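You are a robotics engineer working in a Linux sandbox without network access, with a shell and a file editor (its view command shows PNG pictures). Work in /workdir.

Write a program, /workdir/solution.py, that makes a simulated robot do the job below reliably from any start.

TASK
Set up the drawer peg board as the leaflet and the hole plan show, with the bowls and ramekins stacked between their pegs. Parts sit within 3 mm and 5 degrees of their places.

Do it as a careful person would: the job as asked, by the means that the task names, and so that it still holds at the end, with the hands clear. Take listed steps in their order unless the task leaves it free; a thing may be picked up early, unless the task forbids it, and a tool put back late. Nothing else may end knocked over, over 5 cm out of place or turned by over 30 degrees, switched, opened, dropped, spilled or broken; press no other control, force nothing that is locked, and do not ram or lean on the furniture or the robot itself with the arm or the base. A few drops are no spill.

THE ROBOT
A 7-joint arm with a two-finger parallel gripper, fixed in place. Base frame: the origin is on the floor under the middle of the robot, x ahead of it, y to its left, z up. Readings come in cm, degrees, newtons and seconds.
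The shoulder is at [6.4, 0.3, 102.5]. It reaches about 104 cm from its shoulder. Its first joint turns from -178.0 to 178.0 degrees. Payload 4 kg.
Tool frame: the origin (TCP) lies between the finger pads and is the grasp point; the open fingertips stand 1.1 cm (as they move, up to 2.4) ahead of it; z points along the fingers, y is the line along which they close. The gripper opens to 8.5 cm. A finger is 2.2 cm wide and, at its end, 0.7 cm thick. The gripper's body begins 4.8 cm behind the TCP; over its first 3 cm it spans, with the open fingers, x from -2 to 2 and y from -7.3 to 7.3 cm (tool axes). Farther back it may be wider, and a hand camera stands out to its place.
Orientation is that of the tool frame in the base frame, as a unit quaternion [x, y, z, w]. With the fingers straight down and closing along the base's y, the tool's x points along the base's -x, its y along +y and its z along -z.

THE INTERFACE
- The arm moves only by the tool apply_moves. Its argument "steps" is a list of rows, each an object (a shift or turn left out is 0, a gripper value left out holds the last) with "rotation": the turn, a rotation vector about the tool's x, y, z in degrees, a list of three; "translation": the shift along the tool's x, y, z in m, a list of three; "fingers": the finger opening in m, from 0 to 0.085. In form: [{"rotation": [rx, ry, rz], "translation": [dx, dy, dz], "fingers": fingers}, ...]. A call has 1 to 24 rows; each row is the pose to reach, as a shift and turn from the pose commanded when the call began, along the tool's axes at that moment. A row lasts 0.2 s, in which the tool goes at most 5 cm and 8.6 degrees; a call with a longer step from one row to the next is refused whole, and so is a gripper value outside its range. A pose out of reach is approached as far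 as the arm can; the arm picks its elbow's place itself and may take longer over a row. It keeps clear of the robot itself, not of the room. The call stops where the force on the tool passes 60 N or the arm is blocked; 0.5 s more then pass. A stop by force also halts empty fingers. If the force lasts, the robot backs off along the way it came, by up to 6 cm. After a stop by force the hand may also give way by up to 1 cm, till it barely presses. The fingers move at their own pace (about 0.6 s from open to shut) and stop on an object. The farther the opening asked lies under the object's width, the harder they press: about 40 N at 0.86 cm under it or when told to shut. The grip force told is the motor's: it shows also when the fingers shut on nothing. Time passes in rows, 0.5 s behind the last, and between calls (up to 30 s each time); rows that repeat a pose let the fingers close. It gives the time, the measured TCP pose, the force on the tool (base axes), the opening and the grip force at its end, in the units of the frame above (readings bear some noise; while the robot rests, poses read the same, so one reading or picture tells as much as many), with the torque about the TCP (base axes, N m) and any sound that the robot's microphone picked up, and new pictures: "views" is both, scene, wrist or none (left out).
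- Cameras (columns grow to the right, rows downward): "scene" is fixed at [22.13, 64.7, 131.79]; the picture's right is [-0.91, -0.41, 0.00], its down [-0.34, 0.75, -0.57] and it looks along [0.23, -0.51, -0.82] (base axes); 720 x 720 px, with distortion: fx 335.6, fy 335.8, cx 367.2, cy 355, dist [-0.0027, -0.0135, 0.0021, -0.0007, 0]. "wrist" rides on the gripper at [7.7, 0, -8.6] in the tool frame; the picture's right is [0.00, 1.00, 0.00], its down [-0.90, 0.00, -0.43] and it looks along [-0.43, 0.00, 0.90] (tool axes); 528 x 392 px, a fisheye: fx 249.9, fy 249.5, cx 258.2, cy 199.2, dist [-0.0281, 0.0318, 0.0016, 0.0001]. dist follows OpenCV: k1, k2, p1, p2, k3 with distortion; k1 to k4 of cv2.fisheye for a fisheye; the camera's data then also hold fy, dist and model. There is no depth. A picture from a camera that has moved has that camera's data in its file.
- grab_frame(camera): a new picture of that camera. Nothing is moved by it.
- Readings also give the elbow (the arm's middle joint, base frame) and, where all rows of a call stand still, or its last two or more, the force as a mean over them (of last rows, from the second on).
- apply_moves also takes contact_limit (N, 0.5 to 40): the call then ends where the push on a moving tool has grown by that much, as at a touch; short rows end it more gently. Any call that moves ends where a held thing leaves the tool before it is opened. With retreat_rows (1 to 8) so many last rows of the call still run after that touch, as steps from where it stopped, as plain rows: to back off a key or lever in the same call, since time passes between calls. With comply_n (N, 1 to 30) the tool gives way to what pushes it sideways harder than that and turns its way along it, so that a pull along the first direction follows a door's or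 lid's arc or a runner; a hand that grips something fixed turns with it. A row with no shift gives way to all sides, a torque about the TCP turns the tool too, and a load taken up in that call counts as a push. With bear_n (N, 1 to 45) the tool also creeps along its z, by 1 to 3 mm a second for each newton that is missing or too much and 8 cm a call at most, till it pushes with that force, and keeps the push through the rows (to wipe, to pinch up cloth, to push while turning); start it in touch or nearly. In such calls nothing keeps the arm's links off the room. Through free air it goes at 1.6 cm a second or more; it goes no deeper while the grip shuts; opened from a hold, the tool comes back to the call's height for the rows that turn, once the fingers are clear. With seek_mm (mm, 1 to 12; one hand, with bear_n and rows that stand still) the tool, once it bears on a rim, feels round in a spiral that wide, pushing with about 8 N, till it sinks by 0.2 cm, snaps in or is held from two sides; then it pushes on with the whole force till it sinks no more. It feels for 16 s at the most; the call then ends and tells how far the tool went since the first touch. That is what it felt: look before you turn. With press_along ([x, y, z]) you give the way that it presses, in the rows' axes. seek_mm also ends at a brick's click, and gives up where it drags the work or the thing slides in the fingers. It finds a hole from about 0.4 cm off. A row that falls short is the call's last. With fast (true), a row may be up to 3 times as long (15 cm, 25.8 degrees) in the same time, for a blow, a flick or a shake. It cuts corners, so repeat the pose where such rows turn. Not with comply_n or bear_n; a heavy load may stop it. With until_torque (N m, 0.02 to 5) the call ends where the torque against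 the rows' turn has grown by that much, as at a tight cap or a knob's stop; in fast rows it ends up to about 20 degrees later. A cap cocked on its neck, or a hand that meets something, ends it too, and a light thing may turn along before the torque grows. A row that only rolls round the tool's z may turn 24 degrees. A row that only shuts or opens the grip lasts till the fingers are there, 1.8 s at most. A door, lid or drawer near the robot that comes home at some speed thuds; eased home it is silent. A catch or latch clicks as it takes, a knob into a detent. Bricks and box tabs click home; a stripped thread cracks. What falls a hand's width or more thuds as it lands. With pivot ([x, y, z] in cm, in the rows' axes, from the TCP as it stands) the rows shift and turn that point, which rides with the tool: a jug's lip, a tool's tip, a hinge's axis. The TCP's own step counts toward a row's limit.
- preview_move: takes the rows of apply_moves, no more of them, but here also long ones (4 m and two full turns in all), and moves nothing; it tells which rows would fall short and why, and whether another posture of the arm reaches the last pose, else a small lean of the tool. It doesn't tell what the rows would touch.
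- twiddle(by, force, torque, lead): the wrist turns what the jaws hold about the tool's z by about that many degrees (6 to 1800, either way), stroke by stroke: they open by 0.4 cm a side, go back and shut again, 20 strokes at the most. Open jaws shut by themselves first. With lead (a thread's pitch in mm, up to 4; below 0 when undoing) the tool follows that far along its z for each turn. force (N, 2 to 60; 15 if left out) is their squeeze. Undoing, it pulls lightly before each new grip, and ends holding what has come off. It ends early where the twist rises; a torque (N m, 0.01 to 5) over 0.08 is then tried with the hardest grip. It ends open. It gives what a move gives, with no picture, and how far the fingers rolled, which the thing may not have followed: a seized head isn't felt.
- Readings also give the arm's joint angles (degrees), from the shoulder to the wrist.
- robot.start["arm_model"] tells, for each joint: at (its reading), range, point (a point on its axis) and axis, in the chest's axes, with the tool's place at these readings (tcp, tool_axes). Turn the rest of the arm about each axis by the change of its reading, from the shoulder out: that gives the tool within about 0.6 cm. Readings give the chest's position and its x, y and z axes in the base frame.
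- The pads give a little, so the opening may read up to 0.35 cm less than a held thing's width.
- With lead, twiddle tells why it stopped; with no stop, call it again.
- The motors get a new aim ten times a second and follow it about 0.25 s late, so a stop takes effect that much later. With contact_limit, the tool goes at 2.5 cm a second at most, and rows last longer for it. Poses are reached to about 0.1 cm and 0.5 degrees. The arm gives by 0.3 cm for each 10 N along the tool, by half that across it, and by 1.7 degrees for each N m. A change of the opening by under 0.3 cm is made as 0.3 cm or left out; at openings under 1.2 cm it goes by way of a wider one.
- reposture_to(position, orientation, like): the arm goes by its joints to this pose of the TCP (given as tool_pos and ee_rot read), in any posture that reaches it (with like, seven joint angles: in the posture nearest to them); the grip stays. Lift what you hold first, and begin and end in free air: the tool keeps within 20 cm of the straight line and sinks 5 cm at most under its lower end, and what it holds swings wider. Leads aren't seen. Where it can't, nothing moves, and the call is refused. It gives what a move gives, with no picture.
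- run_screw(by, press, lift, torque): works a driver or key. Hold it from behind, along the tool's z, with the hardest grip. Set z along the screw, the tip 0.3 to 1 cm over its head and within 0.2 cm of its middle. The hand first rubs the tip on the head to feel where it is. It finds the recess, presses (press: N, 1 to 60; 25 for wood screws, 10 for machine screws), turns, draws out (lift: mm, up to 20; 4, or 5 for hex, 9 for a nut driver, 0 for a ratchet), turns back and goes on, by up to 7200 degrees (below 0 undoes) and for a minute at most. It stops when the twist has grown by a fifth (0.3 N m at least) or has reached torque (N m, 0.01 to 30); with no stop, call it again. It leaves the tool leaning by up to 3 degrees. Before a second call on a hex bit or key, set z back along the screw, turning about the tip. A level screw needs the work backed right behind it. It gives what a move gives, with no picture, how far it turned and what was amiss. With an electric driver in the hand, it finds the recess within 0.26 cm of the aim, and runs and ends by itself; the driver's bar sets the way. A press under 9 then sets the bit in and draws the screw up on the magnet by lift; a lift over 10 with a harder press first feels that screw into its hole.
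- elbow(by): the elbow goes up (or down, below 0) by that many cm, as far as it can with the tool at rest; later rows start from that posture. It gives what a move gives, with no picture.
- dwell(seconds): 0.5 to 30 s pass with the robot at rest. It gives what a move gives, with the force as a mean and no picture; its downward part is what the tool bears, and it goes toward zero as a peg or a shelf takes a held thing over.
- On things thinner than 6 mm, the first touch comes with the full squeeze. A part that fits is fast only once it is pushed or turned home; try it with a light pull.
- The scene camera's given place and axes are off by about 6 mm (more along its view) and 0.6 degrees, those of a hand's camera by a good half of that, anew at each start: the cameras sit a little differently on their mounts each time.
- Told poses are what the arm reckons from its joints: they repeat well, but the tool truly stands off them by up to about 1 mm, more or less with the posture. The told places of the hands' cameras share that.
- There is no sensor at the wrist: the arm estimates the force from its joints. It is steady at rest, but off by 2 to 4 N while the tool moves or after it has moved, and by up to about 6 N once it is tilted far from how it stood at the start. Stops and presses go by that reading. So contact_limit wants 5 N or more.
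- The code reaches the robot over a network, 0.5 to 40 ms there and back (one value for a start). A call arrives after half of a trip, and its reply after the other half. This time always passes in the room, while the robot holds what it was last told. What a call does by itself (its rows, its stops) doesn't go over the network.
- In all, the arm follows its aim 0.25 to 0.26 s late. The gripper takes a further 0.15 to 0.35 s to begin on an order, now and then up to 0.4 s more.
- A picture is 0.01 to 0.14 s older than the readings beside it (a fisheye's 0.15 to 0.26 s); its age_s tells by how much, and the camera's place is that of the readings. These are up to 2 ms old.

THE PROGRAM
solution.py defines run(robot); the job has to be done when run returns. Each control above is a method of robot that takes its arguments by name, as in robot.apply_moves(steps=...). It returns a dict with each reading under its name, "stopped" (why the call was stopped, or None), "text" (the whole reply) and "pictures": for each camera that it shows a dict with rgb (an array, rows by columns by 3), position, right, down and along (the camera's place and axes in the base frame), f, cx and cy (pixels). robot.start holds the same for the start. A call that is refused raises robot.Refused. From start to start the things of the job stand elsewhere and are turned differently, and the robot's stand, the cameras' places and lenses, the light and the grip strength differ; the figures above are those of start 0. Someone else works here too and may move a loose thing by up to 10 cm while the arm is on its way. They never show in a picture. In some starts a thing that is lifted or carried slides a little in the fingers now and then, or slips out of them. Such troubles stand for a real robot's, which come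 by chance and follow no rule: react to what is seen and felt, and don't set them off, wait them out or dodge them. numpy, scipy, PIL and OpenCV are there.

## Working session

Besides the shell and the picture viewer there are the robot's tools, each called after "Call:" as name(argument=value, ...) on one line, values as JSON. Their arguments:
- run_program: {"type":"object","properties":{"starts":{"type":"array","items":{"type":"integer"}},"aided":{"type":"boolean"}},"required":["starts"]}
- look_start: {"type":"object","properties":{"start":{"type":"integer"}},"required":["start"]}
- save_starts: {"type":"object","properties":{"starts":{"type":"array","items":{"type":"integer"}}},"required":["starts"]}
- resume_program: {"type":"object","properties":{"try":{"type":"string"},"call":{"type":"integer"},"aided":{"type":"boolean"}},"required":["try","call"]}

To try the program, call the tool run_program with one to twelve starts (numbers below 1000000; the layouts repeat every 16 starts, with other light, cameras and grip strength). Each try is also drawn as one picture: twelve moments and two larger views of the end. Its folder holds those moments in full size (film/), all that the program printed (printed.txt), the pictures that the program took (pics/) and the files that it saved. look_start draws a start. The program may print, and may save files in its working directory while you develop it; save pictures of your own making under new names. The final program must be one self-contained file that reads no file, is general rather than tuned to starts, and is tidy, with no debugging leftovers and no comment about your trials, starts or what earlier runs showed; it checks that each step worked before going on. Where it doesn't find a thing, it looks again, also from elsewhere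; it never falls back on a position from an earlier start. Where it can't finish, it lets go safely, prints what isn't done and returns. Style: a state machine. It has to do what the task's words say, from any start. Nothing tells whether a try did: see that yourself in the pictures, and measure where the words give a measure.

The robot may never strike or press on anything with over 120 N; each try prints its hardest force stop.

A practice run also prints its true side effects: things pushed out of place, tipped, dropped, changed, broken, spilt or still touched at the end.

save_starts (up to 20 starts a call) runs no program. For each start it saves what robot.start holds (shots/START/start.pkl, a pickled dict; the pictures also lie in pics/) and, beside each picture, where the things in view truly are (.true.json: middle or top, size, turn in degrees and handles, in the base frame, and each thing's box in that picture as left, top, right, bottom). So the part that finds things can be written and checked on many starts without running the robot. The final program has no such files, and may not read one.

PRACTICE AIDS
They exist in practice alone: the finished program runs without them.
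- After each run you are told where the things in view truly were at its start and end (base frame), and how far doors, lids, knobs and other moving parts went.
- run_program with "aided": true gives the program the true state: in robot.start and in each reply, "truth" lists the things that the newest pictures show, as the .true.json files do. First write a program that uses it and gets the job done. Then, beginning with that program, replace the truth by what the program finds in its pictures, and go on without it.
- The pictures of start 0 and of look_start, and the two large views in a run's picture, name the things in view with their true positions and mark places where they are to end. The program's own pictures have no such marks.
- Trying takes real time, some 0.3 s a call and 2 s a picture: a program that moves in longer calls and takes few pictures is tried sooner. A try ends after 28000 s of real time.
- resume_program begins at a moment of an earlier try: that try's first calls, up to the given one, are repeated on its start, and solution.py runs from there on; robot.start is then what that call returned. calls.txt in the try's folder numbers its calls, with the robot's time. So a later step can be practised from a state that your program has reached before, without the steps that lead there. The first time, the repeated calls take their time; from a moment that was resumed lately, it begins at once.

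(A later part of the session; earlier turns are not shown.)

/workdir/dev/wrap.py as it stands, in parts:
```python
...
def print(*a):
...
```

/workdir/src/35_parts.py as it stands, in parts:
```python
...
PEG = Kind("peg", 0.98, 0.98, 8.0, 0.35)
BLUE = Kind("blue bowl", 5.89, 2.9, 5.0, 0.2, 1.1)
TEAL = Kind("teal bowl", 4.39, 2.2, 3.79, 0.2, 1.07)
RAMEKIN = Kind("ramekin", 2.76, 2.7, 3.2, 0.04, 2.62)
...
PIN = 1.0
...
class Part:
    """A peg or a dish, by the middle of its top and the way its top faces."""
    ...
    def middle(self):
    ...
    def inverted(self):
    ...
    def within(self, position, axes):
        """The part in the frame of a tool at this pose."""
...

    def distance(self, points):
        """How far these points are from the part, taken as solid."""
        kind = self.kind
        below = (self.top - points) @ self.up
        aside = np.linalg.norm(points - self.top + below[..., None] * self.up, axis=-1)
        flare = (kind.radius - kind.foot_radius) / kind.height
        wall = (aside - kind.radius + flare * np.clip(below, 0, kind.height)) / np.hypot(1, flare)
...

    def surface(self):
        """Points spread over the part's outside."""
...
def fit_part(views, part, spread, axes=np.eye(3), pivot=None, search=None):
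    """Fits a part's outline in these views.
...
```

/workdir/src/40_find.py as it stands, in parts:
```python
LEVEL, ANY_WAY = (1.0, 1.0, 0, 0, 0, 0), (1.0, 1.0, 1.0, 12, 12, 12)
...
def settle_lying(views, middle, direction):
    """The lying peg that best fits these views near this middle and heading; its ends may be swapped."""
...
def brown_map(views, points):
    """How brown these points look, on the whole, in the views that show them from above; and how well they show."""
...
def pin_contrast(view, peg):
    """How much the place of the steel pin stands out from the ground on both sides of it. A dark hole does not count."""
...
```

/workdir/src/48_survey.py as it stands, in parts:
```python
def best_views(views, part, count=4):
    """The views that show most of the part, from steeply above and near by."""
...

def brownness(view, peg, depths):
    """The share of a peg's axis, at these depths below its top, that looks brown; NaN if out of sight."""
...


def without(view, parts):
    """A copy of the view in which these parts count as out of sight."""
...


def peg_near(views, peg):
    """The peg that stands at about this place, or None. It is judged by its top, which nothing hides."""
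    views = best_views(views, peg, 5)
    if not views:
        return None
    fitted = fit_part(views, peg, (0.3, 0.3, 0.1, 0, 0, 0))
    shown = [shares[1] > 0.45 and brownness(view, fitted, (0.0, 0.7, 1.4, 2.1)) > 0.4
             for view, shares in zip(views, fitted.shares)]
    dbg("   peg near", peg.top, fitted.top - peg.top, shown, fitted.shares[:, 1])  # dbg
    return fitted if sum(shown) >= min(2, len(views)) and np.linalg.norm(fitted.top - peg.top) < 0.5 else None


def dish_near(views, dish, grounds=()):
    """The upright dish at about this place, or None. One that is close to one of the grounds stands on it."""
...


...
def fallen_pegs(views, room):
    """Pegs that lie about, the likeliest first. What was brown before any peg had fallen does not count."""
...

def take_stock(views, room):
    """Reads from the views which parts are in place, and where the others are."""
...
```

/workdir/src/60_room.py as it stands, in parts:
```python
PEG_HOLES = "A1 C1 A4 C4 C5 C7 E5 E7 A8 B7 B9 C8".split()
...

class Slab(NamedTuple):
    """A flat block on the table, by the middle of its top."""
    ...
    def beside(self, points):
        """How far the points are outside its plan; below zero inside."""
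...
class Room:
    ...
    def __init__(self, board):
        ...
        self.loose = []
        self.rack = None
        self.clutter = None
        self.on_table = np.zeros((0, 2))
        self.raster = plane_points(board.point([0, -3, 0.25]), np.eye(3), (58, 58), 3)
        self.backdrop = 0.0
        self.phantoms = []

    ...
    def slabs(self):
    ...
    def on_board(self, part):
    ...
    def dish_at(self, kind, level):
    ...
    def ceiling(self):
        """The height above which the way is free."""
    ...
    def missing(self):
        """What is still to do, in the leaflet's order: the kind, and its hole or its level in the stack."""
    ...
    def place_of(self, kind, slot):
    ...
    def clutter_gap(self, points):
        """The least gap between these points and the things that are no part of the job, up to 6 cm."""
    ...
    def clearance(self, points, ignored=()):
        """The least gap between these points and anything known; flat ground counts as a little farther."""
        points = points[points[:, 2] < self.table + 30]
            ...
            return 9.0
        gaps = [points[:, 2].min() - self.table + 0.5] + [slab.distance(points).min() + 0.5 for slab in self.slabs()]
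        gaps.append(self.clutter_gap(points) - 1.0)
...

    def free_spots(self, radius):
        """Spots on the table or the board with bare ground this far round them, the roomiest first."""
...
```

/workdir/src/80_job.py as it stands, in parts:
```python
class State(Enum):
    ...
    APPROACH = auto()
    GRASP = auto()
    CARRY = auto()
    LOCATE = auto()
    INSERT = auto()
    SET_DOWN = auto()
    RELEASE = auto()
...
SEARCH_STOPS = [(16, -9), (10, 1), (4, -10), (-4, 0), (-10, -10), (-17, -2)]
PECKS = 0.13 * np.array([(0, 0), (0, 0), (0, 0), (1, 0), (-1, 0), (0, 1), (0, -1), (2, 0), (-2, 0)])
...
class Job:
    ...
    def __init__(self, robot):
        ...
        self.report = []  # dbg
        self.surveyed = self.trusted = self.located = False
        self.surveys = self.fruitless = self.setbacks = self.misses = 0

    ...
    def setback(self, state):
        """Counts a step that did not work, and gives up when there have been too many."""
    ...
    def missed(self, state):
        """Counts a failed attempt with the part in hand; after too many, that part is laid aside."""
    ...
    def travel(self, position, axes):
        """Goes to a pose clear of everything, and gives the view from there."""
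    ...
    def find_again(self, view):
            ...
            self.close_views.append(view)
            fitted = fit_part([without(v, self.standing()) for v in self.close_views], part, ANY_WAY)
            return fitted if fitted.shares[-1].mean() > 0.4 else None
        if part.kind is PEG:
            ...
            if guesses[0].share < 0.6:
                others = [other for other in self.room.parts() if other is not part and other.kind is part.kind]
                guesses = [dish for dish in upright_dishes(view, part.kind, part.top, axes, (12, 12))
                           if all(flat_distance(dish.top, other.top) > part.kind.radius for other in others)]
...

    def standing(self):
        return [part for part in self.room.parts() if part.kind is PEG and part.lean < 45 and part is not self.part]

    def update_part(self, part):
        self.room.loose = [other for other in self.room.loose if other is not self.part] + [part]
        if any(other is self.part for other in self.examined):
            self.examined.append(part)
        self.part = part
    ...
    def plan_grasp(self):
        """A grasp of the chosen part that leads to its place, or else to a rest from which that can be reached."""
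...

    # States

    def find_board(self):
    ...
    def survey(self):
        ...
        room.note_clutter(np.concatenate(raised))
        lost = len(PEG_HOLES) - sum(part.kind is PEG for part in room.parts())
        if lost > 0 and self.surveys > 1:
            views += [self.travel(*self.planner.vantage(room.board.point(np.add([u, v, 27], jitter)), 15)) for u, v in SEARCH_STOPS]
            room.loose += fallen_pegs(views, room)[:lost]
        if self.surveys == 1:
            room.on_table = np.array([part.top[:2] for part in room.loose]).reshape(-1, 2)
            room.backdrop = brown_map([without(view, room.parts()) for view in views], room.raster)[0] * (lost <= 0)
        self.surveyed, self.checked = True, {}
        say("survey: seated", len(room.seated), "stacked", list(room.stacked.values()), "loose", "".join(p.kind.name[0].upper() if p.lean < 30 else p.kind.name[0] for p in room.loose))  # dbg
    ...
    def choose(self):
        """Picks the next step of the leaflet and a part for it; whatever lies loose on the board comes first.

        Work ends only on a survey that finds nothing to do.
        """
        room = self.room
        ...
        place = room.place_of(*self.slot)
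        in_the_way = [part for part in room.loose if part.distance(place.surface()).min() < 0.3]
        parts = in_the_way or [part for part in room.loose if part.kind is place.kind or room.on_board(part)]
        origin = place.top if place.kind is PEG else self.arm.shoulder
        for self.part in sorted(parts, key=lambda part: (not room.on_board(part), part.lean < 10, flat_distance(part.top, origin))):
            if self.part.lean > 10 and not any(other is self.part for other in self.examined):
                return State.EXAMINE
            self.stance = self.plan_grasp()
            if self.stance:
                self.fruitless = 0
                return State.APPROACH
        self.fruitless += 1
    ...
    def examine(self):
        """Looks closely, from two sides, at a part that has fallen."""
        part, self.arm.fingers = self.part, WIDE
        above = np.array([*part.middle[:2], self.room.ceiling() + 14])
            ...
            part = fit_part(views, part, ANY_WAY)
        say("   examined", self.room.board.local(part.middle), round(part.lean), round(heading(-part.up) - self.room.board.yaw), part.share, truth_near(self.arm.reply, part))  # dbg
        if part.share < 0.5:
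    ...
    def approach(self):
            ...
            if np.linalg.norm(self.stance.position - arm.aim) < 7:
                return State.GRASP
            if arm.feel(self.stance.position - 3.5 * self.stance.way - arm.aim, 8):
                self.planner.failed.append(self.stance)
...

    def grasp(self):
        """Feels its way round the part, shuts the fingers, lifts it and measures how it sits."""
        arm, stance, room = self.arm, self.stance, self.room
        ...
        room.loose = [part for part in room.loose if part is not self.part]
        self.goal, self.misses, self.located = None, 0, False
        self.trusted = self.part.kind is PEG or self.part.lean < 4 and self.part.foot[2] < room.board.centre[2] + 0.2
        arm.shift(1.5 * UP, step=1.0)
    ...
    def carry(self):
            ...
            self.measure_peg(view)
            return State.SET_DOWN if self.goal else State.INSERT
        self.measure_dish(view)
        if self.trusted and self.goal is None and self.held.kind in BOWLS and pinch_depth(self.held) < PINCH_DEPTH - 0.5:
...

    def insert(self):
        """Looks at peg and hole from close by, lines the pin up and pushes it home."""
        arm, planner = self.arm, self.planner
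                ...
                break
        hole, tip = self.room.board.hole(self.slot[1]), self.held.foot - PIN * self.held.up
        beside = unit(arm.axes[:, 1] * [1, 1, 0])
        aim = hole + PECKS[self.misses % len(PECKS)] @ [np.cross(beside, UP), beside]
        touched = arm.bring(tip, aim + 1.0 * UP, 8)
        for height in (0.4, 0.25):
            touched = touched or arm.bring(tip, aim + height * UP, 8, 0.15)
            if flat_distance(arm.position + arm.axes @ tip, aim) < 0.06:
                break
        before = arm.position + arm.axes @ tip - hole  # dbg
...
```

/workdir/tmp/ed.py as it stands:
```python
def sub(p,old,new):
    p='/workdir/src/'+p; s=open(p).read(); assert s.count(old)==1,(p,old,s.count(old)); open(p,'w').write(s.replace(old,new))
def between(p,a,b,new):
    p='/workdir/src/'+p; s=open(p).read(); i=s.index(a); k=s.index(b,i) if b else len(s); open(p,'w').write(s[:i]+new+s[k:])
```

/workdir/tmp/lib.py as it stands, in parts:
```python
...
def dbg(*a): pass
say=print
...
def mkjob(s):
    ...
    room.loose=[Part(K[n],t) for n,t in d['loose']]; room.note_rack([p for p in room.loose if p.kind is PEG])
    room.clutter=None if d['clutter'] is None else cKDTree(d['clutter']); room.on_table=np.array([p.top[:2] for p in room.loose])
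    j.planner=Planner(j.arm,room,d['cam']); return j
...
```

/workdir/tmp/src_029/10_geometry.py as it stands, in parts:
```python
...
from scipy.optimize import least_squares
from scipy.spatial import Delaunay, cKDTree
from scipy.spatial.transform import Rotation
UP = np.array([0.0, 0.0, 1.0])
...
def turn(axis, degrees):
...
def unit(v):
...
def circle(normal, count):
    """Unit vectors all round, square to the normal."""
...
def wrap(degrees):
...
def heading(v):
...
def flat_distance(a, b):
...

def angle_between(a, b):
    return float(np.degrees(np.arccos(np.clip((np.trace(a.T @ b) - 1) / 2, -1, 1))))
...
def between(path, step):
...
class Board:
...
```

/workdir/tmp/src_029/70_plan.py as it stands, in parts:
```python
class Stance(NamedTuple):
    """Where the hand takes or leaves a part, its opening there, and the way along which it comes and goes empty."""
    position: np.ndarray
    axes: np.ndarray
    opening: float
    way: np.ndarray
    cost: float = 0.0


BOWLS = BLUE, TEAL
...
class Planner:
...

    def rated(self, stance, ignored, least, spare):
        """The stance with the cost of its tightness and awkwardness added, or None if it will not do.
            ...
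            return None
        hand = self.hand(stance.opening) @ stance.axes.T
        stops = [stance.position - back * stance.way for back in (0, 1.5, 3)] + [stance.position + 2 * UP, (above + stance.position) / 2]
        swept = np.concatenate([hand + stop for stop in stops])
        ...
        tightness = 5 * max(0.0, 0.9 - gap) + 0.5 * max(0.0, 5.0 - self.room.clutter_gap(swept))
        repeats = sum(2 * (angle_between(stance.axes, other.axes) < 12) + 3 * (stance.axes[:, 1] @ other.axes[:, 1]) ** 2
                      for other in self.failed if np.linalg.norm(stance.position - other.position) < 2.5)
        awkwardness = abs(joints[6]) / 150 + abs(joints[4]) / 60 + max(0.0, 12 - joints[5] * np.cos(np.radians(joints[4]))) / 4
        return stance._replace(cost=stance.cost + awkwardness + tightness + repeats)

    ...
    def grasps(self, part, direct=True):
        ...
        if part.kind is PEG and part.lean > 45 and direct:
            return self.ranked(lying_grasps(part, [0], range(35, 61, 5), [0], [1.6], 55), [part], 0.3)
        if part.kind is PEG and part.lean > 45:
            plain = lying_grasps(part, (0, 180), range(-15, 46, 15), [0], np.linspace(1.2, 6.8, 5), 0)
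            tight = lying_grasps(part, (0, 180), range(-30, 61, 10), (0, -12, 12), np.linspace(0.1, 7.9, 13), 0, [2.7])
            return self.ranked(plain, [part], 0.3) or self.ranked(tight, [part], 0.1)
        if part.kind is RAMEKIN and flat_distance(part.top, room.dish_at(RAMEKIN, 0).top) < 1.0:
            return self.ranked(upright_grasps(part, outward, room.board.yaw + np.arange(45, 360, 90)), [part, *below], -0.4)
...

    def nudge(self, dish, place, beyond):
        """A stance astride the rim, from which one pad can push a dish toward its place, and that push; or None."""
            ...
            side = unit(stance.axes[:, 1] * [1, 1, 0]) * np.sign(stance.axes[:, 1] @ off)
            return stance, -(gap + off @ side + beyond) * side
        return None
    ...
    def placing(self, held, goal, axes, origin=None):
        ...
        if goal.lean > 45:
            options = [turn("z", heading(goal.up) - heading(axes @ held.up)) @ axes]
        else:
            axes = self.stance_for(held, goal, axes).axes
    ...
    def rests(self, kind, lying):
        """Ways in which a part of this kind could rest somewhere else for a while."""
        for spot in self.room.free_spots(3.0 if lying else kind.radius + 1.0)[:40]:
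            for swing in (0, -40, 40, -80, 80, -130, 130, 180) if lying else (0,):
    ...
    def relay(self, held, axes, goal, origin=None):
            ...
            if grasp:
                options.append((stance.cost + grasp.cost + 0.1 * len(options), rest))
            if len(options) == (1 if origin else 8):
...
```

```bash
cd /workdir && cat > tmp/e1.py <<'E'
exec(open('/workdir/tmp/ed.py').read())
sub('10_geometry.py','from scipy.spatial import Delaunay, cKDTree','from scipy.spatial import ConvexHull, cKDTree')
sub('10_geometry.py','''def angle_between(''','''def beyond(hull, points):
    """How far points lie outside a hull, in plan; below zero inside."""
    return (points[..., :2] @ hull.equations[:, :2].T + hull.equations[:, 2]).max(-1)


def angle_between(''')
s=open('/workdir/src/35_parts.py').read().replace('beyond','past'); open('/workdir/src/35_parts.py','w').write(s)
between('48_survey.py','def brownness','def without','')
between('48_survey.py','def peg_near','def dish_near','''def peg_near(views, peg):
    """The peg that stands at about this place, or None. It is judged by its colour and by its top, which nothing hides."""
    near = best_views(views, peg, 5)
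    if not near:
        return None
    fitted = fit_part(near, peg, (0.3, 0.3, 0.1, 0, 0, 0))
    brown, _ = brown_map(views, fitted.top - np.arange(0.5, PEG.height)[:, None] * UP)
    dbg("   peg near", peg.top, fitted.top - peg.top, brown.mean(), fitted.shares[:, 1])  # dbg
    shown = np.sort(fitted.shares[:, 1])[-2:].mean() > 0.62 and brown.mean() > 0.8
    return fitted if shown and np.linalg.norm(fitted.top - peg.top) < 0.5 else None


''')
sub('48_survey.py','''def take_stock(''','''def fit_fallen(views, part, room):
    """Fits a part that lies in any way. A peg that is nearly flat on the table or the board is taken to be so."""
    part = fit_part(views, part, ANY_WAY)
    for ground in (room.table, room.board.centre[2]):
        if part.kind is PEG and abs(part.lean - 90) < 4 and abs(part.middle[2] - PEG.radius - ground) < 0.3:
            up = unit(part.up * [1, 1, 0])
            return fit_part(views, Part(PEG, [*part.middle[:2], ground + PEG.radius] + up * PEG.height / 2, up), (1, 1, 0, 0, 0, 5))
    return part


def take_stock(''')
# room
sub('60_room.py','''    def distance(self, points):
        return np.maximum(self.beside(points), points[..., 2] - self.centre[2])
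''','''    def distance(self, points):
        return np.maximum(self.beside(points), points[..., 2] - self.centre[2])

    def gap(self, points):
        return np.maximum(self.beside(points), ground_gap(points[..., 2] - self.centre[2])).min()
''')
sub('60_room.py','''class Slab(NamedTuple):''','''def ground_gap(height):
    """A height over flat ground, which is well known and so counts as a little more."""
    return height + np.clip(2 * height, 0.0, 0.5)


class Slab(NamedTuple):''')
sub('60_room.py','''anything known; flat ground counts as a little farther."""''','''anything known."""''')
sub('60_room.py','''[points[:, 2].min() - self.table + 0.5] + [slab.distance(points).min() + 0.5 for slab in self.slabs()]''','''[ground_gap(points[:, 2].min() - self.table)] + [slab.gap(points) for slab in self.slabs()]''')
sub('60_room.py','''        self.on_table = np.zeros((0, 2))
''','''        self.ground = self.airspace = None
''')
between('60_room.py','    def free_spots',None,'''    def note_bounds(self, shoulder):
        """The table is known as far as things stand on it; beyond them there may be its edge, or a wall."""
        points = [part.middle[:2] for part in self.loose]
        points += [(slab.centre + slab.axes @ [a * slab.half_size[0], b * slab.half_size[1], 0])[:2]
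                   for slab in self.slabs() for a in (-1, 1) for b in (-1, 1)]
        self.ground, self.airspace = ConvexHull(points), ConvexHull(points + [shoulder[:2]])

    def free_spots(self, radius, flare):
        """Spots on the table or the board with this much room round them, the roomiest first.

        The outer `flare` of that room may lie over the edge of the board or the rack.
        """
        spots = plane_points(self.board.centre, self.board.axes, (45, 30), 0.4).reshape(-1, 3)
        spots = spots[beyond(self.ground, spots) < 0]
        plate = self.plate().beside(spots)
        spots[plate > 0, 2] = self.table
        room = [np.abs(plate) + flare] + [slab.beside(spots) + flare for slab in self.slabs()[1:]]
        room += [part.distance(spots * [1, 1, 0] + part.top[2] * UP) for part in self.parts()]
        if self.clutter is not None:
            room.append(self.clutter.query(spots + 2 * UP)[0] - 2.0)
        room = np.min(room, axis=0)
        order = np.argsort(-room)
        return spots[order][room[order] > radius]

    def covering(self):
        """Loose dishes under whose rims a fallen peg has rolled."""
        pegs = [part.surface() for part in self.loose if part.kind is PEG and part.lean > 45]
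        return [dish for dish in self.loose if dish.kind is not PEG
                and any(np.hypot(*(peg - dish.top)[:, :2].T).min() < dish.kind.radius for peg in pegs)]
''')
# plan
sub('70_plan.py','''    """Where the hand takes or leaves a part, its opening there, and the way along which it comes and goes empty."""''','''    """Where the hand takes or leaves a part, its opening there, and the way along which it comes and goes empty.

    With a `rake`, the part is first rolled aside by so much, and the hand goes with it.
    """''')
sub('70_plan.py','''    cost: float = 0.0
''','''    cost: float = 0.0
    rake: np.ndarray = np.zeros(3)
''')
sub('70_plan.py','''        hand = self.hand(stance.opening) @ stance.axes.T
        stops = [''','''        wrist, tcp = beyond(self.room.airspace, stance.position - np.outer([self.arm.hand_length, 0], stance.axes[:, 2]))
        failed = [other for other in self.failed if np.linalg.norm(stance.position - other.position) < 2.5]
        alike = [other for other in failed if angle_between(stance.axes, other.axes) < 12]
        if wrist > max(tcp, 0.0) + 2.0 or sum(np.linalg.norm(stance.position - other.position) < 1.0 for other in alike) > 1:
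            return None
        hand = self.hand(stance.opening) @ stance.axes.T
        stops = [''')
sub('70_plan.py','''        repeats = sum(2 * (angle_between(stance.axes, other.axes) < 12) + 3 * (stance.axes[:, 1] @ other.axes[:, 1]) ** 2
                      for other in self.failed if np.linalg.norm(stance.position - other.position) < 2.5)
''','''        repeats = 2 * len(alike) + 3 * sum((stance.axes[:, 1] @ other.axes[:, 1]) ** 2 for other in failed)
''')
sub('70_plan.py','''            return self.ranked(plain, [part], 0.3) or self.ranked(tight, [part], 0.1)
''','''            return self.ranked(plain, [part], 0.3) or self.raking_grasps(part, 0.3) or self.ranked(tight, [part], 0.1) or self.raking_grasps(part, 0.1)
''')
sub('70_plan.py','''    def nudge(self, dish, place, beyond):''','''    def raking_stops(self, stance):
        """Where the hand goes, its fingertips just higher than the board, to roll a peg aside and centre it between them."""
        lowest = (self.hand(stance.opening) @ stance.axes.T)[:, 2].min()
        start = np.array([*stance.position[:2], self.room.board.centre[2] + 0.12 - lowest])
        play = (stance.opening / 2 - 0.7) * unit(stance.rake)
        return [start, start + stance.rake + play, start + stance.rake - play, start + stance.rake]

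    def raking_grasps(self, peg, least):
        """Grips of a peg that has rolled against the side of the board or the rack, where no finger has room."""
        room, found = self.room, []
        for shift in (1.0, -1.0, 1.25, -1.25, 1.6, -1.6, 2.1, -2.1) if peg.middle[2] < room.table + 1.2 else ():
            rake = shift * unit(np.cross(UP, peg.up))
            rolled = Part(PEG, peg.top + rake, peg.up)
            if room.clearance(rolled.surface() + 0.3 * UP, [peg]) < 0.2:
                continue
            for stance in self.ranked(lying_grasps(rolled, (0, 180), range(-30, 46, 15), [0], (3, 4, 5), 0, (2.7, 2.4)), [peg], least):
                stance = stance._replace(position=stance.position - rake, rake=rake)
                hand = self.hand(stance.opening) @ stance.axes.T
                if room.clearance(np.concatenate([hand + stop for stop in self.raking_stops(stance)]), [peg]) > 0.15:
                    found.append(stance)
        return sorted(found, key=lambda stance: stance.cost)

    def nudge(self, dish, place, extra):''')
sub('70_plan.py','off @ side + beyond)','off @ side + extra)')
sub('70_plan.py','''            options = [turn("z", heading(goal.up) - heading(axes @ held.up)) @ axes]
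''','''            under = unit(np.cross(held.up, [0, 1, 0])) * np.sign(held.up[0])
            level = unit(goal.up * [1, 1, 0])
            options = [np.column_stack([level, -UP, np.cross(UP, level)]) @ np.array([held.up, under, np.cross(held.up, under)])]
''')
sub('70_plan.py','''self.room.free_spots(3.0 if lying else kind.radius + 1.0)[:40]''','''self.room.free_spots(3.0 if lying else kind.radius + 1.0, 0.6 * (kind.radius - kind.foot_radius))[:40]''')
sub('70_plan.py','''                options.append((stance.cost + grasp.cost + 0.1 * len(options), rest))''','''                hindrance = 5 * (not lying and not goal and self.room.on_board(rest))
                options.append((stance.cost + grasp.cost + hindrance + 0.1 * len(options), rest))''')
# job
sub('80_job.py','''    LOCATE = auto()
''','''    LOCATE = auto()
    PROBE = auto()
''')
sub('80_job.py','''    GRASP = auto()
''','''    RAKE = auto()
    GRASP = auto()
''')
sub('80_job.py','self.surveyed = self.trusted = self.located = False','self.surveyed = self.trusted = self.probed = self.located = False')
sub('80_job.py','''            fitted = fit_part([without(v, self.standing()) for v in self.close_views], part, ANY_WAY)
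''','''            fitted = fit_fallen([without(v, self.others()) for v in self.close_views], part, self.room)
''')
sub('80_job.py','''                others = [other for other in self.room.parts() if other is not part and other.kind is part.kind]
''','''                others = [other for other in self.others() if other.kind is part.kind]
''')
sub('80_job.py','''    def standing(self):
        return [part for part in self.room.parts() if part.kind is PEG and part.lean < 45 and part is not self.part]
''','''    def others(self):
        return [part for part in self.room.parts() if part is not self.part]
''')
sub('80_job.py','''            room.on_table = np.array([part.top[:2] for part in room.loose]).reshape(-1, 2)
''','''            room.note_bounds(arm.shoulder)
''')
sub('80_job.py','''        """Picks the next step of the leaflet and a part for it; whatever lies loose on the board comes first.

        Work ends only on a survey that finds nothing to do.
        """''','''        """Picks the next step of the leaflet and a part for it, fallen ones first; or else a part that is in the way.

        Work ends only on a survey that finds nothing to do.
        """''')
between('80_job.py','        in_the_way = [part for part in room.loose','            if self.part.lean > 10 and not any','''        origin = place.top if place.kind is PEG else self.arm.shoulder
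        parts = sorted(room.loose, key=lambda part: (not room.on_board(part), part.lean < 10, flat_distance(part.top, origin)))
        in_the_way = [part for part in parts if part.distance(place.surface()).min() < 0.3]
        wanted = [part for part in parts if part.kind is place.kind]
        hindering = [part for part in parts if part.kind is not place.kind
                     and (room.on_board(part) or any(part.distance(other.surface()).min() < 5 for other in wanted if other.lean > 10))]
        for self.part in in_the_way or room.covering() + wanted + hindering:
''')
between('80_job.py','''        part, self.arm.fingers = self.part, WIDE''','''        say("   examined"''','''        room, part, self.arm.fingers = self.room, self.part, WIDE
        above = np.array([*part.middle[:2], room.ceiling() + 14])
        above += np.clip(beyond(room.airspace, above) + 7, 0, 12) * unit((room.board.point([0, -12, 0]) - above) * [1, 1, 0])
        self.close_views = [self.travel(*self.planner.vantage(above, 20, aside)) for aside in (-5, 5)]
        views = [without(view, self.others()) for view in self.close_views]
        if part.kind is PEG:
            part = settle_lying(views, part.middle, heading(part.up))
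            ways = [fit_fallen(views, way, room) for way in (part, part.inverted())]
            marks = [np.nansum([pin_contrast(view, way) for view in self.close_views]) + 2 * way.shares[:, :2].mean() for way in ways]
            part = ways[int(np.argmax(marks))]
            dbg("   ends", marks, [w.shares.mean(0) for w in ways], [[pin_contrast(v, w) for v in self.close_views] for w in ways])  # dbg
        else:
            part = fit_fallen(views, part, room)
''')
sub('80_job.py','''            self.room.loose = [other for other in self.room.loose if other is not self.part]
            return self.setback(State.CHOOSE)
''','''            room.phantoms.append(self.part.middle)
            room.loose = [other for other in room.loose if other is not self.part]
            return self.setback(State.CHOOSE)
''')
sub('80_job.py','''                return State.GRASP
''','''                return State.RAKE if self.stance.rake.any() else State.GRASP
''')
sub('80_job.py','''    def grasp(self):
''','''    def rake(self):
        """Rolls a lying peg, between the open fingers, away from the step against which it lies."""
        arm, stance = self.arm, self.stance
        if any(arm.bring(np.zeros(3), stop, 7, 0.2) for stop in self.planner.raking_stops(stance)):
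            self.planner.failed.append(stance._replace(position=stance.position + stance.rake))
            arm.go((self.planner.hover(stance._replace(position=arm.aim)), stance.axes), step=2.0)
            return self.setback(State.SURVEY)
        self.update_part(Part(PEG, self.part.top + stance.rake, self.part.up))
        self.stance = stance._replace(position=stance.position + stance.rake, rake=np.zeros(3))
        say("   raked", stance.rake @ self.room.board.axes)  # dbg
        return State.GRASP

    def grasp(self):
''')
sub('80_job.py','''        self.goal, self.misses, self.located = None, 0, False
''','''        self.goal, self.misses, self.located, self.probed = None, 0, False, self.part.lean < 45
''')
sub('80_job.py','''            return State.SET_DOWN if self.goal else State.INSERT
''','''            return State.SET_DOWN if self.goal else State.INSERT if self.probed else State.PROBE
''')
sub('80_job.py','''    def insert(self):
''','''    def probe(self):
        """Taps a peg that has lain on the solid board beside its hole; the height tells whether the pin is at that end."""
        arm, room = self.arm, self.room
        stance = self.planner.stance_for(self.held, room.place_of(*self.slot), arm.aim_axes)
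        cloud = np.concatenate([self.planner.hand(arm.opening), self.held.surface()]) @ stance.axes.T + stance.position + PIN * UP
        spot = room.board.hole(self.slot[1]) + max(circle(UP, 8), key=lambda way: room.clearance(cloud + way))
        arm.go((arm.aim, stance.axes))
        depth = self.push_pin(spot, 7)
        say("   probed", round(depth, 2))  # dbg
        self.probed = True
        if depth < PIN / 2:
            self.draw_pin(depth)
            return State.INSERT
        self.held = self.held.inverted()
        arm.go((self.planner.hover(stance, self.held), stance.axes), step=2.0)
        return self.setback(State.CARRY)

    def insert(self):
''')
between('80_job.py','''        hole, tip = self.room.board.hole(self.slot[1])''','''        self.located = False
        return self.missed(''','''        beside = unit(arm.axes[:, 1] * [1, 1, 0])
        depth = self.push_pin(self.room.board.hole(self.slot[1]) + PECKS[self.misses % len(PECKS)] @ [np.cross(beside, UP), beside], 10)
        if depth > PIN / 2:
            return State.RELEASE
        say("   miss depth", round(depth, 2))  # dbg
        self.draw_pin(depth)
''')
sub('80_job.py','''    # States
''','''    def push_pin(self, spot, force):
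        """Brings the held peg's pin over a spot on the board and pushes it down; tells how deep it got."""
        arm, tip = self.arm, self.held.foot - PIN * self.held.up
        touched = arm.bring(tip, spot + 1.0 * UP, 8)
        for height in (0.4, 0.25):
            touched = touched or arm.bring(tip, spot + height * UP, 8, 0.15)
            if flat_distance(arm.position + arm.axes @ tip, spot) < 0.06:
                break
        before = arm.position + arm.axes @ tip - spot  # dbg
        if not touched:
            arm.feel((spot[2] - PIN - 0.35 - (arm.position + arm.axes @ tip)[2]) * UP, force, 0.15)
        dbg("   insert from", before, "depth", spot[2] - (arm.position + arm.axes @ tip)[2], touched)  # dbg
        return spot[2] - (arm.position + arm.axes @ tip)[2]

    def draw_pin(self, depth):
        """Lifts the pin off the solid board. The depth at which it met the board tells how the peg has slid."""
        self.held = Part(PEG, self.held.top + min(depth - 0.03, 0.25) * self.held.up, self.held.up)
        self.arm.shift(2.5 * UP, step=1.0)

    # States
''')
E
python3 tmp/e1.py && sed -i 's/room.on_table=np.array(\[p.top\[:2\] for p in room.loose\])/room.note_bounds(j.arm.shoulder)/' tmp/lib.py && ./build.sh && grep -n "brownness\|standing()\|on_table\|brown_bars" src/*; grep -l mkjob tmp/t*.py
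```

```text
tmp/t42.py
tmp/t43.py
tmp/t53.py
tmp/t69.py
```

```bash
cd /workdir && cat > tmp/e1.py <<'E'
exec(open('/workdir/tmp/ed.py').read())
sub('70_plan.py','* np.sign(held.up[0])','* np.copysign(1.0, held.up[0])')
sub('70_plan.py','''            return self.ranked(plain, [part], 0.3) or self.raking_grasps(part, 0.3) or self.ranked(tight, [part], 0.1) or self.raking_grasps(part, 0.1)
''','''            return (self.ranked(plain, [part], 0.3) or self.raking_grasps(part, 0.3)
                    or self.ranked(tight, [part], 0.1) or self.raking_grasps(part, 0.1))
''')
between('80_job.py','''        lost = len(PEG_HOLES)''','''        self.surveyed, self.checked = True''','''        lost = len(PEG_HOLES) - sum(part.kind is PEG for part in room.parts())
        if room.ground is None:
            room.note_bounds(arm.shoulder)
            room.backdrop, _ = brown_map([without(view, room.parts()) for view in views], room.raster)
        elif lost > 0:
            views += [self.travel(*self.planner.vantage(room.board.point(np.add([u, v, 27], jitter)), 15)) for u, v in SEARCH_STOPS]
            room.loose += fallen_pegs(views, room)[:lost]
''')
sub('60_room.py','''        self.ground = self.airspace = None
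''','')
sub('60_room.py','''        self.rack = None
        self.clutter = None
''','''        self.rack = self.clutter = self.ground = self.airspace = self.backdrop = None
''')
sub('60_room.py','''        self.backdrop = 0.0
''','')
E
python3 tmp/e1.py; cat tmp/t43.py | head -40; cat tmp/t53.py | head -30
```

```text
exec(open('tmp/lib.py').read())
for s in (7,9):
    j=mkjob(s); room,pl,arm=j.room,j.planner,j.arm; B=room.board
    room.seated=set(PEG_HOLES); room.stacked[BLUE]=2; room.loose=[p for p in room.loose if p.kind in (TEAL,RAMEKIN)]
    goal=room.dish_at(TEAL,0); print(s,flat_distance(goal.top,arm.shoulder),arm.azimuth(goal.top)-B.yaw)
    part=room.loose[0]; G=pl.grasps(part); print(len(G),flat_distance(part.top,arm.shoulder))
    g=G[0]; held=part.within(g.position,g.axes); axes=pl.stance_for(held,goal,g.axes).axes; sq=B.yaw-heading(axes[:,1])
    for a in range(0,360,15):
        st=pl.stance_for(held,goal,turn('z',sq+a)@axes); above=st.position-3*st.way; above[2]=st.position[2]+10
        sp=[round(arm.upper_arm+arm.forearm-np.linalg.norm(p-arm.hand_length*st.axes[:,2]-arm.shoulder),1) for p in (st.position,above)]
        if min(sp)>0:
            hand=pl.hand(st.opening)@st.axes.T; stops=[st.position-b*st.way for b in (0,1.5,3)]+[st.position+2*UP,(above+st.position)/2]
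            print(round(heading(st.way)-B.yaw)%360,sp,np.round(arm.joints_for(st.position,st.axes,0)[4:]) if arm.joints_for(st.position,st.axes,0) is not None else None,[round(room.clearance(hand+x),2) for x in stops])
exec(open('tmp/lib.py').read())
j=mkjob(2); room=j.room; P=j.planner; B=room.board
room.loose=[p for p in room.loose if p.kind is not PEG]
room.seated=set(PEG_HOLES[:11])
d=turn('z',B.yaw+196)[:,0]; part=Part(PEG,B.point([8.83,-6.38,1.0])-4*d,-d); room.loose.append(part)
for g in lying_grasps(part,False):
    if g.opening>3: continue
    r=P.rated(g,[part],-5,False)
    hand=P.hand(g.opening)@g.axes.T+g.position
    c=room.clearance(hand,[part])
    if c>-0.1: print(np.round((part.top-g.position)@part.up,1),round(np.degrees(np.arcsin(g.axes[:,2]@part.up))),round(g.axes[:,0]@part.up,1),g.opening,'reach' if r else 'NO', round(c,2), P.rated(g,[part],0.3,False) is not None)
print(len(P.grasps(part,False)))
```

```bash
cd /workdir && cat > tmp/t72.py <<'E'
# main-line plan for every layout: cost, wrist overhang
import sys
exec(open('/workdir/tmp/lib.py').read())
for s in map(int,sys.argv[1:]):
    j=mkjob(s); room,pl,arm=j.room,j.planner,j.arm; t=time.time(); out=[]; worst=-99
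    while room.missing():
        j.checked={(k,n-1):1 for k,n in room.stacked.items()}
        st=j.choose()
        if st is not State.APPROACH: out.append('FAIL'); break
        g=j.stance; place=room.place_of(*j.slot); held=j.part.within(g.position,g.axes)
        room.loose=[p for p in room.loose if p is not j.part]
        p=pl.placing(held,place,g.axes)
        w=[beyond(room.airspace,x.position-arm.hand_length*x.axes[:,2]) for x in (g,p) if x]; worst=max(worst,*w)
        if not p: out.append('RELAY')
        elif j.slot[0] is not PEG: out.append(f"{j.slot[0].name[0]}{g.cost:.0f}/{p.cost:.0f}")
        if j.slot[0] is PEG: room.seated.add(j.slot[1])
        else: room.stacked[j.slot[0]]+=1
    print(s,round(time.time()-t),'wrist',round(worst,1),*out)
E
(python3 tmp/t72.py 0 1 2 3 4 5 6 7 > tmp/o1.txt 2>&1 &); python3 tmp/t72.py 8 9 10 11 12 13 14 15; sleep 8; cat tmp/o1.txt
```

```text
8 13 wrist 0.0 b6/1 b2/1 t3/1 t2/1 t2/1 r1/5 r0/3 r4/2
9 14 wrist 0.0 b3/1 b1/1 t3/3 t1/3 t1/2 r0/5 r0/3 r4/3
10 17 wrist 0.0 b4/1 b2/1 t3/2 t3/1 t3/1 r0/5 r1/3 r1/1
   setback  ('ramekin', 2) -> SURVEY call 0
11 11 wrist 1.9 b3/2 b1/1 t3/2 t2/2 t1/2 r0/5 RELAY FAIL
12 13 wrist 0.0 b7/1 b3/1 t5/2 t3/1 t4/1 r0/5 r1/3 r3/1
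13 9 wrist 0.0 b5/1 b3/1 t3/1 t2/1 t1/1 r1/5 r0/4 r1/1
14 9 wrist 0.0 b4/1 b2/1 t4/2 t3/1 t2/1 r0/5 r1/3 r4/2
15 11 wrist 0.0 b3/1 b1/1 t3/3 t1/2 t1/2 r0/5 r0/3 r5/3
   setback  ('peg', 'A8') -> SURVEY call 0
0 5 wrist -3.1 FAIL
   setback  ('peg', 'E5') -> SURVEY call 0
1 5 wrist -3.3 FAIL
2 11 wrist 1.0 b4/1 b3/1 t4/1 t2/1 t2/1 r1/5 r0/4 r1/1
3 9 wrist 0.0 b3/1 b1/1 t3/4 t4/4 t2/2 r0/5 r0/3 r2/1
4 10 wrist 0.0 b5/1 b1/1 t3/2 t3/4 t2/4 r0/5 r0/3 r5/3
5 10 wrist 0.8 b5/1 b2/1 t4/2 t2/1 t2/1 r0/5 r0/3 r2/1
6 14 wrist 0.0 b5/1 b2/1 t4/2 t3/1 t2/1 r0/5 r0/3 r2/2
7 10 wrist 1.4 b2/1 b1/1 t3/3 t3/3 t2/2 r0/5 r3/6 r6/4
```

```bash
cd /workdir && cat > tmp/t73.py <<'E'
exec(open('/workdir/tmp/lib.py').read())
for s in (0,1,11):
    j=mkjob(s); print(s,''.join(p.kind.name[0] for p in j.room.loose),[j.room.board.local(p.top)[:2].round(0).tolist() for p in j.room.loose if p.kind is not PEG])
j=mkjob(11); room=j.room; pl=j.planner; arm=j.arm
room.seated=set(PEG_HOLES); room.stacked={BLUE:2,TEAL:3,RAMEKIN:1}; room.loose=[p for p in room.loose if p.kind is RAMEKIN]
for part in room.loose:
    G=pl.grasps(part); print(room.board.local(part.top),flat_distance(part.top,arm.shoulder),len(G),[(round(np.degrees(np.arccos(-g.axes[2,2]))),round(g.cost,1)) for g in G[:5]], pl.direct(part,room.dish_at(RAMEKIN,1)) is not None, pl.direct(part,room.dish_at(RAMEKIN,2)) is not None)
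E
python3 tmp/t73.py; grep -h "relay" runs/01[6-9]_start11/printed.txt | head
```

```text
0 ppppppppbbtttrrr [[-25.0, -16.0], [-28.0, -2.0], [28.0, -3.0], [25.0, 11.0], [39.0, 12.0], [35.0, -12.0], [-37.0, -15.0], [-34.0, -29.0]]
1 ppppppbbbtttrrr [[-27.0, 5.0], [-28.0, -9.0], [5.0, 26.0], [26.0, -5.0], [39.0, 6.0], [26.0, 8.0], [-39.0, -2.0], [-38.0, -21.0], [39.0, -7.0]]
11 ppppppppppppbbtttrrr [[-28.0, -4.0], [-28.0, 16.0], [26.0, -18.0], [26.0, -3.0], [39.0, 3.0], [39.0, -20.0], [-40.0, 5.0], [-40.0, -3.0]]
[ 38.85 -19.67   1.7 ] 60.31168345883805 48 [(0, np.float64(0.0)), (0, np.float64(0.7)), (0, np.float64(0.7)), (5, np.float64(1.0)), (0, np.float64(1.4))] True True
[-40.2    5.24   1.7 ] 84.9310936734375 0 [] False False
[-39.78  -3.24   1.7 ] 77.50789999056772 13 [(20, np.float64(5.5)), (25, np.float64(6.7)), (30, np.float64(7.5)), (25, np.float64(7.6)), (15, np.float64(7.8))] False True
```

```bash
cd /workdir && cat >> tmp/t73.py <<'E'
part=room.loose[1]; out=arm.azimuth(part.top)
for g in upright_grasps(part,out,out+np.arange(-30,31,30)):
    pitch=round(np.degrees(np.arccos(-g.axes[2,2])))
    if pitch<30: continue
    hand=pl.hand(g.opening)@g.axes.T+g.position
    print(pitch,round(wrap(heading(g.axes[:,0])-out)),arm.joints_for(g.position,g.axes,2.0) is not None,arm.joints_for(g.position+10*UP,g.axes,2.0) is not None,round(room.clearance(hand,[part]),2),round(room.clutter_gap(hand),2),beyond(room.airspace,g.position-np.outer([arm.hand_length,0],g.axes[:,2])))
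E
python3 tmp/t73.py | tail -9; ls runs | grep "start11\|start219\|start27"; tail -4 runs/01[6-9]_start11/printed.txt; grep -c relay runs/021_start219/printed.txt
```

```text
30 -30 True False 0.95 1.95 [3.1  0.03]
30 0 True True -0.02 0.98 [-5.2 -0.3]
30 30 True False 0.06 1.06 [-12.84  -0.55]
35 -30 True True 0.77 1.77 [3.95 0.03]
35 0 True True -0.01 0.99 [-5.57 -0.35]
35 30 True True 0.11 1.11 [-14.32  -0.63]
40 -30 True True 0.43 1.43 [4.76 0.04]
40 0 True True 0.01 1.01 [-5.91 -0.39]
40 30 True True 0.17 1.17 [-15.72  -0.71]
014_start11
018_start11
021_start219
029_start11
030_start11
031_start11
032_start11
survey: seated 0 stacked [0, 0, 0] loose PPPPPPPPPPPPBBTTTRRR
PRINT Not done: peg in E5, peg in E7, peg in A8, peg in B7, peg in B9, peg in C8, blue bowl 1, blue bowl 2, teal bowl 1, teal bowl 2, teal bowl 3, ramekin 1, ramekin 2, ramekin 3.
1
```

```bash
cd /workdir && cat > tmp/e1.py <<'E'
exec(open('/workdir/tmp/ed.py').read())
sub('70_plan.py','''        wrist, tcp = beyond(self.room.airspace, stance.position - np.outer([self.arm.hand_length, 0], stance.axes[:, 2]))
''','')
sub('70_plan.py','''        if wrist > max(tcp, 0.0) + 2.0 or sum(''','''        if self.overreach(stance) > 7 or sum(''')
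sub('70_plan.py','''stance.cost + awkwardness + tightness + repeats)''','''stance.cost + awkwardness + tightness + repeats + self.overreach(stance))''')
sub('70_plan.py','''    def rated(self''','''    def overreach(self, stance):
        """How much farther than the fingers the wrist swings out of the known room, toward where a wall may be."""
        wrist, tcp = beyond(self.room.airspace, stance.position - np.outer([self.arm.hand_length, 0], stance.axes[:, 2]))
        return max(0.0, wrist - max(tcp, 0.0))

    def rated(self''')
sub('70_plan.py','''            return self.ranked(lying_grasps(part, [0], range(35, 61, 5), [0], [1.6], 55), [part], 0.3)
''','''            slanted = lying_grasps(part, [0], range(35, 61, 5), [0], [1.6], 55)
            return self.ranked((stance for stance in slanted if self.overreach(stance) < 2), [part], 0.3)
''')
E
python3 tmp/e1.py; python3 tmp/t72.py 11 7
cat > tmp/t74.py <<'E'
# random lying pegs: how many have a plan
import sys
exec(open('/workdir/tmp/lib.py').read())
say=lambda *a:None
rng=np.random.default_rng(int(sys.argv[1])); C=Counter(); t0=time.time(); slow=0
while time.time()-t0<float(sys.argv[2]):
    s=rng.choice([2,3,4,5,6,7,8,9,10,11,12,13,14,15]); j=mkjob(s); room=j.room; B=room.board; n=rng.integers(12)
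    for h in PEG_HOLES[:n+1]:
        p=min((p for p in room.loose if p.kind is PEG),key=lambda p:flat_distance(p.top,B.hole(h))); room.loose=[q for q in room.loose if q is not p]
    room.seated=set(PEG_HOLES[:n]); mode=rng.choice(['board','table','edge','rack'],p=[.4,.3,.2,.1])
    for _ in range(999):
        a=rng.uniform(0,360); c=B.point([rng.uniform(-28,28),rng.uniform(-18,16),0])
        if mode=='edge':
            u,v,a=[(rng.uniform(-18,18),-11.99,0),(19.49,rng.uniform(-11,10),90),(-19.49,rng.uniform(-11,10),90),(rng.uniform(-18,18),11.49,0)][rng.choice(4,p=[.5,.2,.2,.1])]; c=B.point([u,v,0]); a+=B.yaw+180*rng.integers(2)
        if mode=='rack':
            k=room.rack; y=k.axes[:,1]*np.sign(k.axes[:,1]@(B.centre-k.centre)); c=k.centre+rng.uniform(-18,18)*k.axes[:,0]+3.19*y; a=heading(k.axes[:,0])+180*rng.integers(2)
        c[2]=(B.centre[2] if mode=='board' else room.table)+.98; up=turn('z',a)[:,0]; peg=Part(PEG,c+4*up,up)
        if (mode=='board')==room.on_board(peg) and room.clearance(peg.surface()+.02*UP)>-0.0: break
    else: continue
    room.loose.append(peg); j.part=peg; j.slot=PEG,PEG_HOLES[n]; t=time.time()
    if room.covering():
        j.part=room.covering()[0]; g=j.plan_grasp(); res='dish' if g else 'DISHFAIL'
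    else:
        g=j.plan_grasp(); res='NONE' if g is None else 'rake' if g.rake.any() else 'direct' if j.planner.placing(peg.within(g.position,g.axes),room.place_of(*j.slot),g.axes,peg) else 'relay'
    slow=max(slow,time.time()-t); C[str(mode),res]+=1
    if res.isupper(): print(res,s,n,mode,B.local(c).round(1),round(wrap(a-B.yaw)),round(time.time()-t))
print(sorted(C.items()),'slowest',round(slow))
E
(python3 tmp/t74.py 1 240 > tmp/o1.txt 2>&1 &); python3 tmp/t74.py 2 240; sleep 10; cat tmp/o1.txt
```

```text
11 10 wrist 4.0 b3/1 b1/1 t3/2 t2/2 t1/2 r0/5 RELAY r15/4
7 11 wrist 0.0 b3/1 b1/1 t3/3 t3/3 t2/2 r0/5 r3/6 r6/4
NONE 13 0 rack [ -3.3 -17.1  -0.5] 180 10
NONE 15 1 edge [16.7 11.5 -0.5] 0 0
NONE 4 1 rack [-10.7 -19.4  -0.5] 3 12
NONE 9 4 rack [ 13.6 -16.9  -0.5] 2 17
NONE 5 2 edge [-19.5   6.6  -0.5] -90 9
NONE 3 3 edge [19.5  6.6 -0.5] 90 6
NONE 11 3 table [ 6.8 13.4 -0.5] 14 0
NONE 14 11 edge [19.5  6.9 -0.5] 90 6
NONE 14 2 edge [-19.5  -7.1  -0.5] 90 9
NONE 8 5 rack [ 15.  -17.4  -0.5] 1 11
[(('board', 'direct'), 2), (('board', 'relay'), 15), (('edge', 'NONE'), 5), (('edge', 'rake'), 8), (('rack', 'NONE'), 4), (('rack', 'rake'), 3), (('table', 'NONE'), 1), (('table', 'direct'), 3), (('table', 'dish'), 6), (('table', 'rake'), 2), (('table', 'relay'), 9)] slowest 17
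```

```bash
cd /workdir && cat tmp/o1.txt | tail -1; python3 - <<'E'
s=open('tmp/t74.py').read()
s=s.replace("n=rng.integers(12)","n=11").replace("p=[.4,.3,.2,.1]","p=[.3,.3,.3,.1]")
a=s.index("    if room.covering():"); b=s.index("    slow=max")
s=s[:a]+'''    j.examined=[peg]; j.checked={}; res=''
    for k in range(4):
        st=j.choose()
        if st is not State.APPROACH: res='NONE'+res.upper(); break
        g=j.stance
        if j.part is peg: res+='rake' if g.rake.any() else 'grip'; break
        room.loose=[p for p in room.loose if p is not j.part]; res+='dish+'
'''+s[b:]
open('tmp/t74.py','w').write(s)
E
(python3 tmp/t74.py 1 400 > tmp/o1.txt 2>&1 &); python3 tmp/t74.py 2 420; sleep 15; cat tmp/o1.txt
```

```text
[(('board', 'direct'), 6), (('board', 'relay'), 22), (('edge', 'NONE'), 3), (('edge', 'rake'), 11), (('edge', 'relay'), 2), (('rack', 'NONE'), 2), (('rack', 'rake'), 4), (('table', 'NONE'), 2), (('table', 'direct'), 3), (('table', 'dish'), 5), (('table', 'rake'), 1), (('table', 'relay'), 7)] slowest 18
NONE 5 11 edge [  9.6 -12.   -0.5] -180 7
NONE 6 11 edge [-19.5   5.9  -0.5] -90 14
NONE 8 11 edge [-19.5  -5.6  -0.5] -90 9
NONE 8 11 edge [-19.5  -2.3  -0.5] -90 8
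NONE 4 11 board [3.5 0.7 1. ] 142 8
[(('board', 'NONE'), 1), (('board', 'grip'), 23), (('edge', 'NONE'), 4), (('edge', 'dish+rake'), 2), (('edge', 'grip'), 4), (('edge', 'rake'), 12), (('rack', 'rake'), 6), (('table', 'dish+grip'), 2), (('table', 'grip'), 14), (('table', 'rake'), 3)] slowest 19
NONE 13 11 table [-23.4  11.1  -0.5] 111 6
NONE 8 11 edge [-19.5   6.5  -0.5] -90 8
NONE 5 11 rack [ -8.6 -13.4  -0.5] 3 10
NONEDISH+ 7 11 table [24.9 14.8 -0.5] 163 1
NONE 3 11 edge [-19.5  -6.7  -0.5] 90 5
NONE 7 11 table [ 7.4 15.4 -0.5] 15 0
NONEDISH+ 7 11 table [27.6 14.5 -0.5] 170 1
NONEDISH+ 3 11 table [-26.7 -17.7  -0.5] 17 18
NONE 5 11 rack [-10.5 -13.6  -0.5] 3 9
[(('board', 'grip'), 12), (('edge', 'NONE'), 2), (('edge', 'dish+rake'), 3), (('edge', 'grip'), 2), (('edge', 'rake'), 13), (('rack', 'NONE'), 2), (('rack', 'rake'), 6), (('table', 'NONE'), 2), (('table', 'NONEDISH+'), 3), (('table', 'dish+dish+grip'), 1), (('table', 'grip'), 12), (('table', 'rake'), 3)] slowest 24
```

```bash
cd /workdir && cat > tmp/e1.py <<'E'
exec(open('/workdir/tmp/ed.py').read())
sub('70_plan.py','''        lowest = (self.hand(stance.opening) @ stance.axes.T)[:, 2].min()
''','''        hand = self.hand(stance.opening) @ stance.axes.T
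        lowest = hand[self.hand(stance.opening)[:, 1] * (stance.axes[:, 1] @ stance.rake) < 0, 2].min()
''')
sub('70_plan.py','''            for stance in self.ranked(lying_grasps(rolled, (0, 180), range(-30, 46, 15), [0], (3, 4, 5), 0, (2.7, 2.4)), [peg], least):
''','''            grips = lying_grasps(rolled, (0, 180), range(-30, 46, 15), -np.sign(shift) * np.array([0, 10, 18]), (2.5, 4, 5.5), 0, (2.7, 2.4))
            for stance in self.ranked(grips, [peg], least):
''')
sub('70_plan.py','''        stops = [stance.position - back * stance.way for back in (0, 1.5, 3)] + [''','''        if self.room.clearance(hand + stance.position, ignored) < least:
            return None
        stops = [stance.position - back * stance.way for back in (0, 1.5, 3)] + [''')
E
python3 tmp/e1.py; (python3 tmp/t74.py 1 400 > tmp/o1.txt 2>&1 &); python3 tmp/t74.py 2 420; sleep 15; cat tmp/o1.txt
```

```text
NONE 5 11 edge [  9.6 -12.   -0.5] -180 3
NONE 6 11 edge [-19.5   5.9  -0.5] -90 8
NONE 8 11 edge [-19.5  -5.6  -0.5] -90 4
NONE 8 11 edge [-19.5  -2.3  -0.5] -90 5
NONE 4 11 board [3.5 0.7 1. ] 142 3
NONE 11 11 edge [-7.1 11.5 -0.5] 0 0
NONE 12 11 edge [-19.5   3.   -0.5] -90 5
NONE 15 11 table [-24.4   1.5  -0.5] 71 3
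NONE 9 11 board [6.5 5.2 1. ] 143 2
[(('board', 'NONE'), 2), (('board', 'grip'), 28), (('edge', 'NONE'), 6), (('edge', 'dish+rake'), 2), (('edge', 'grip'), 7), (('edge', 'rake'), 13), (('rack', 'rake'), 11), (('table', 'NONE'), 1), (('table', 'dish+grip'), 2), (('table', 'grip'), 15), (('table', 'rake'), 3)] slowest 20
NONE 13 11 table [-23.4  11.1  -0.5] 111 4
NONE 8 11 edge [-19.5   6.5  -0.5] -90 5
NONE 5 11 rack [ -8.6 -13.4  -0.5] 3 3
NONE 3 11 edge [-19.5  -6.7  -0.5] 90 2
NONE 7 11 table [ 7.4 15.4 -0.5] 15 2
NONEDISH+ 3 11 table [-26.7 -17.7  -0.5] 17 9
NONE 5 11 rack [-10.5 -13.6  -0.5] 3 4
NONE 5 11 rack [  3.  -12.8  -0.5] 3 2
NONE 4 11 board [5.3 1.6 1. ] 41 3
NONE 5 11 rack [  6.3 -12.6  -0.5] -177 2
NONE 13 11 edge [-19.5  -6.5  -0.5] 90 5
NONE 7 11 edge [-9.8 11.5 -0.5] -180 1
[(('board', 'NONE'), 1), (('board', 'grip'), 16), (('edge', 'NONE'), 4), (('edge', 'dish+rake'), 4), (('edge', 'grip'), 2), (('edge', 'rake'), 15), (('rack', 'NONE'), 4), (('rack', 'rake'), 9), (('table', 'NONE'), 2), (('table', 'NONEDISH+'), 1), (('table', 'dish+dish+grip'), 1), (('table', 'dish+grip'), 1), (('table', 'dish+rake'), 2), (('table', 'grip'), 14), (('table', 'rake'), 4)] slowest 20
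```

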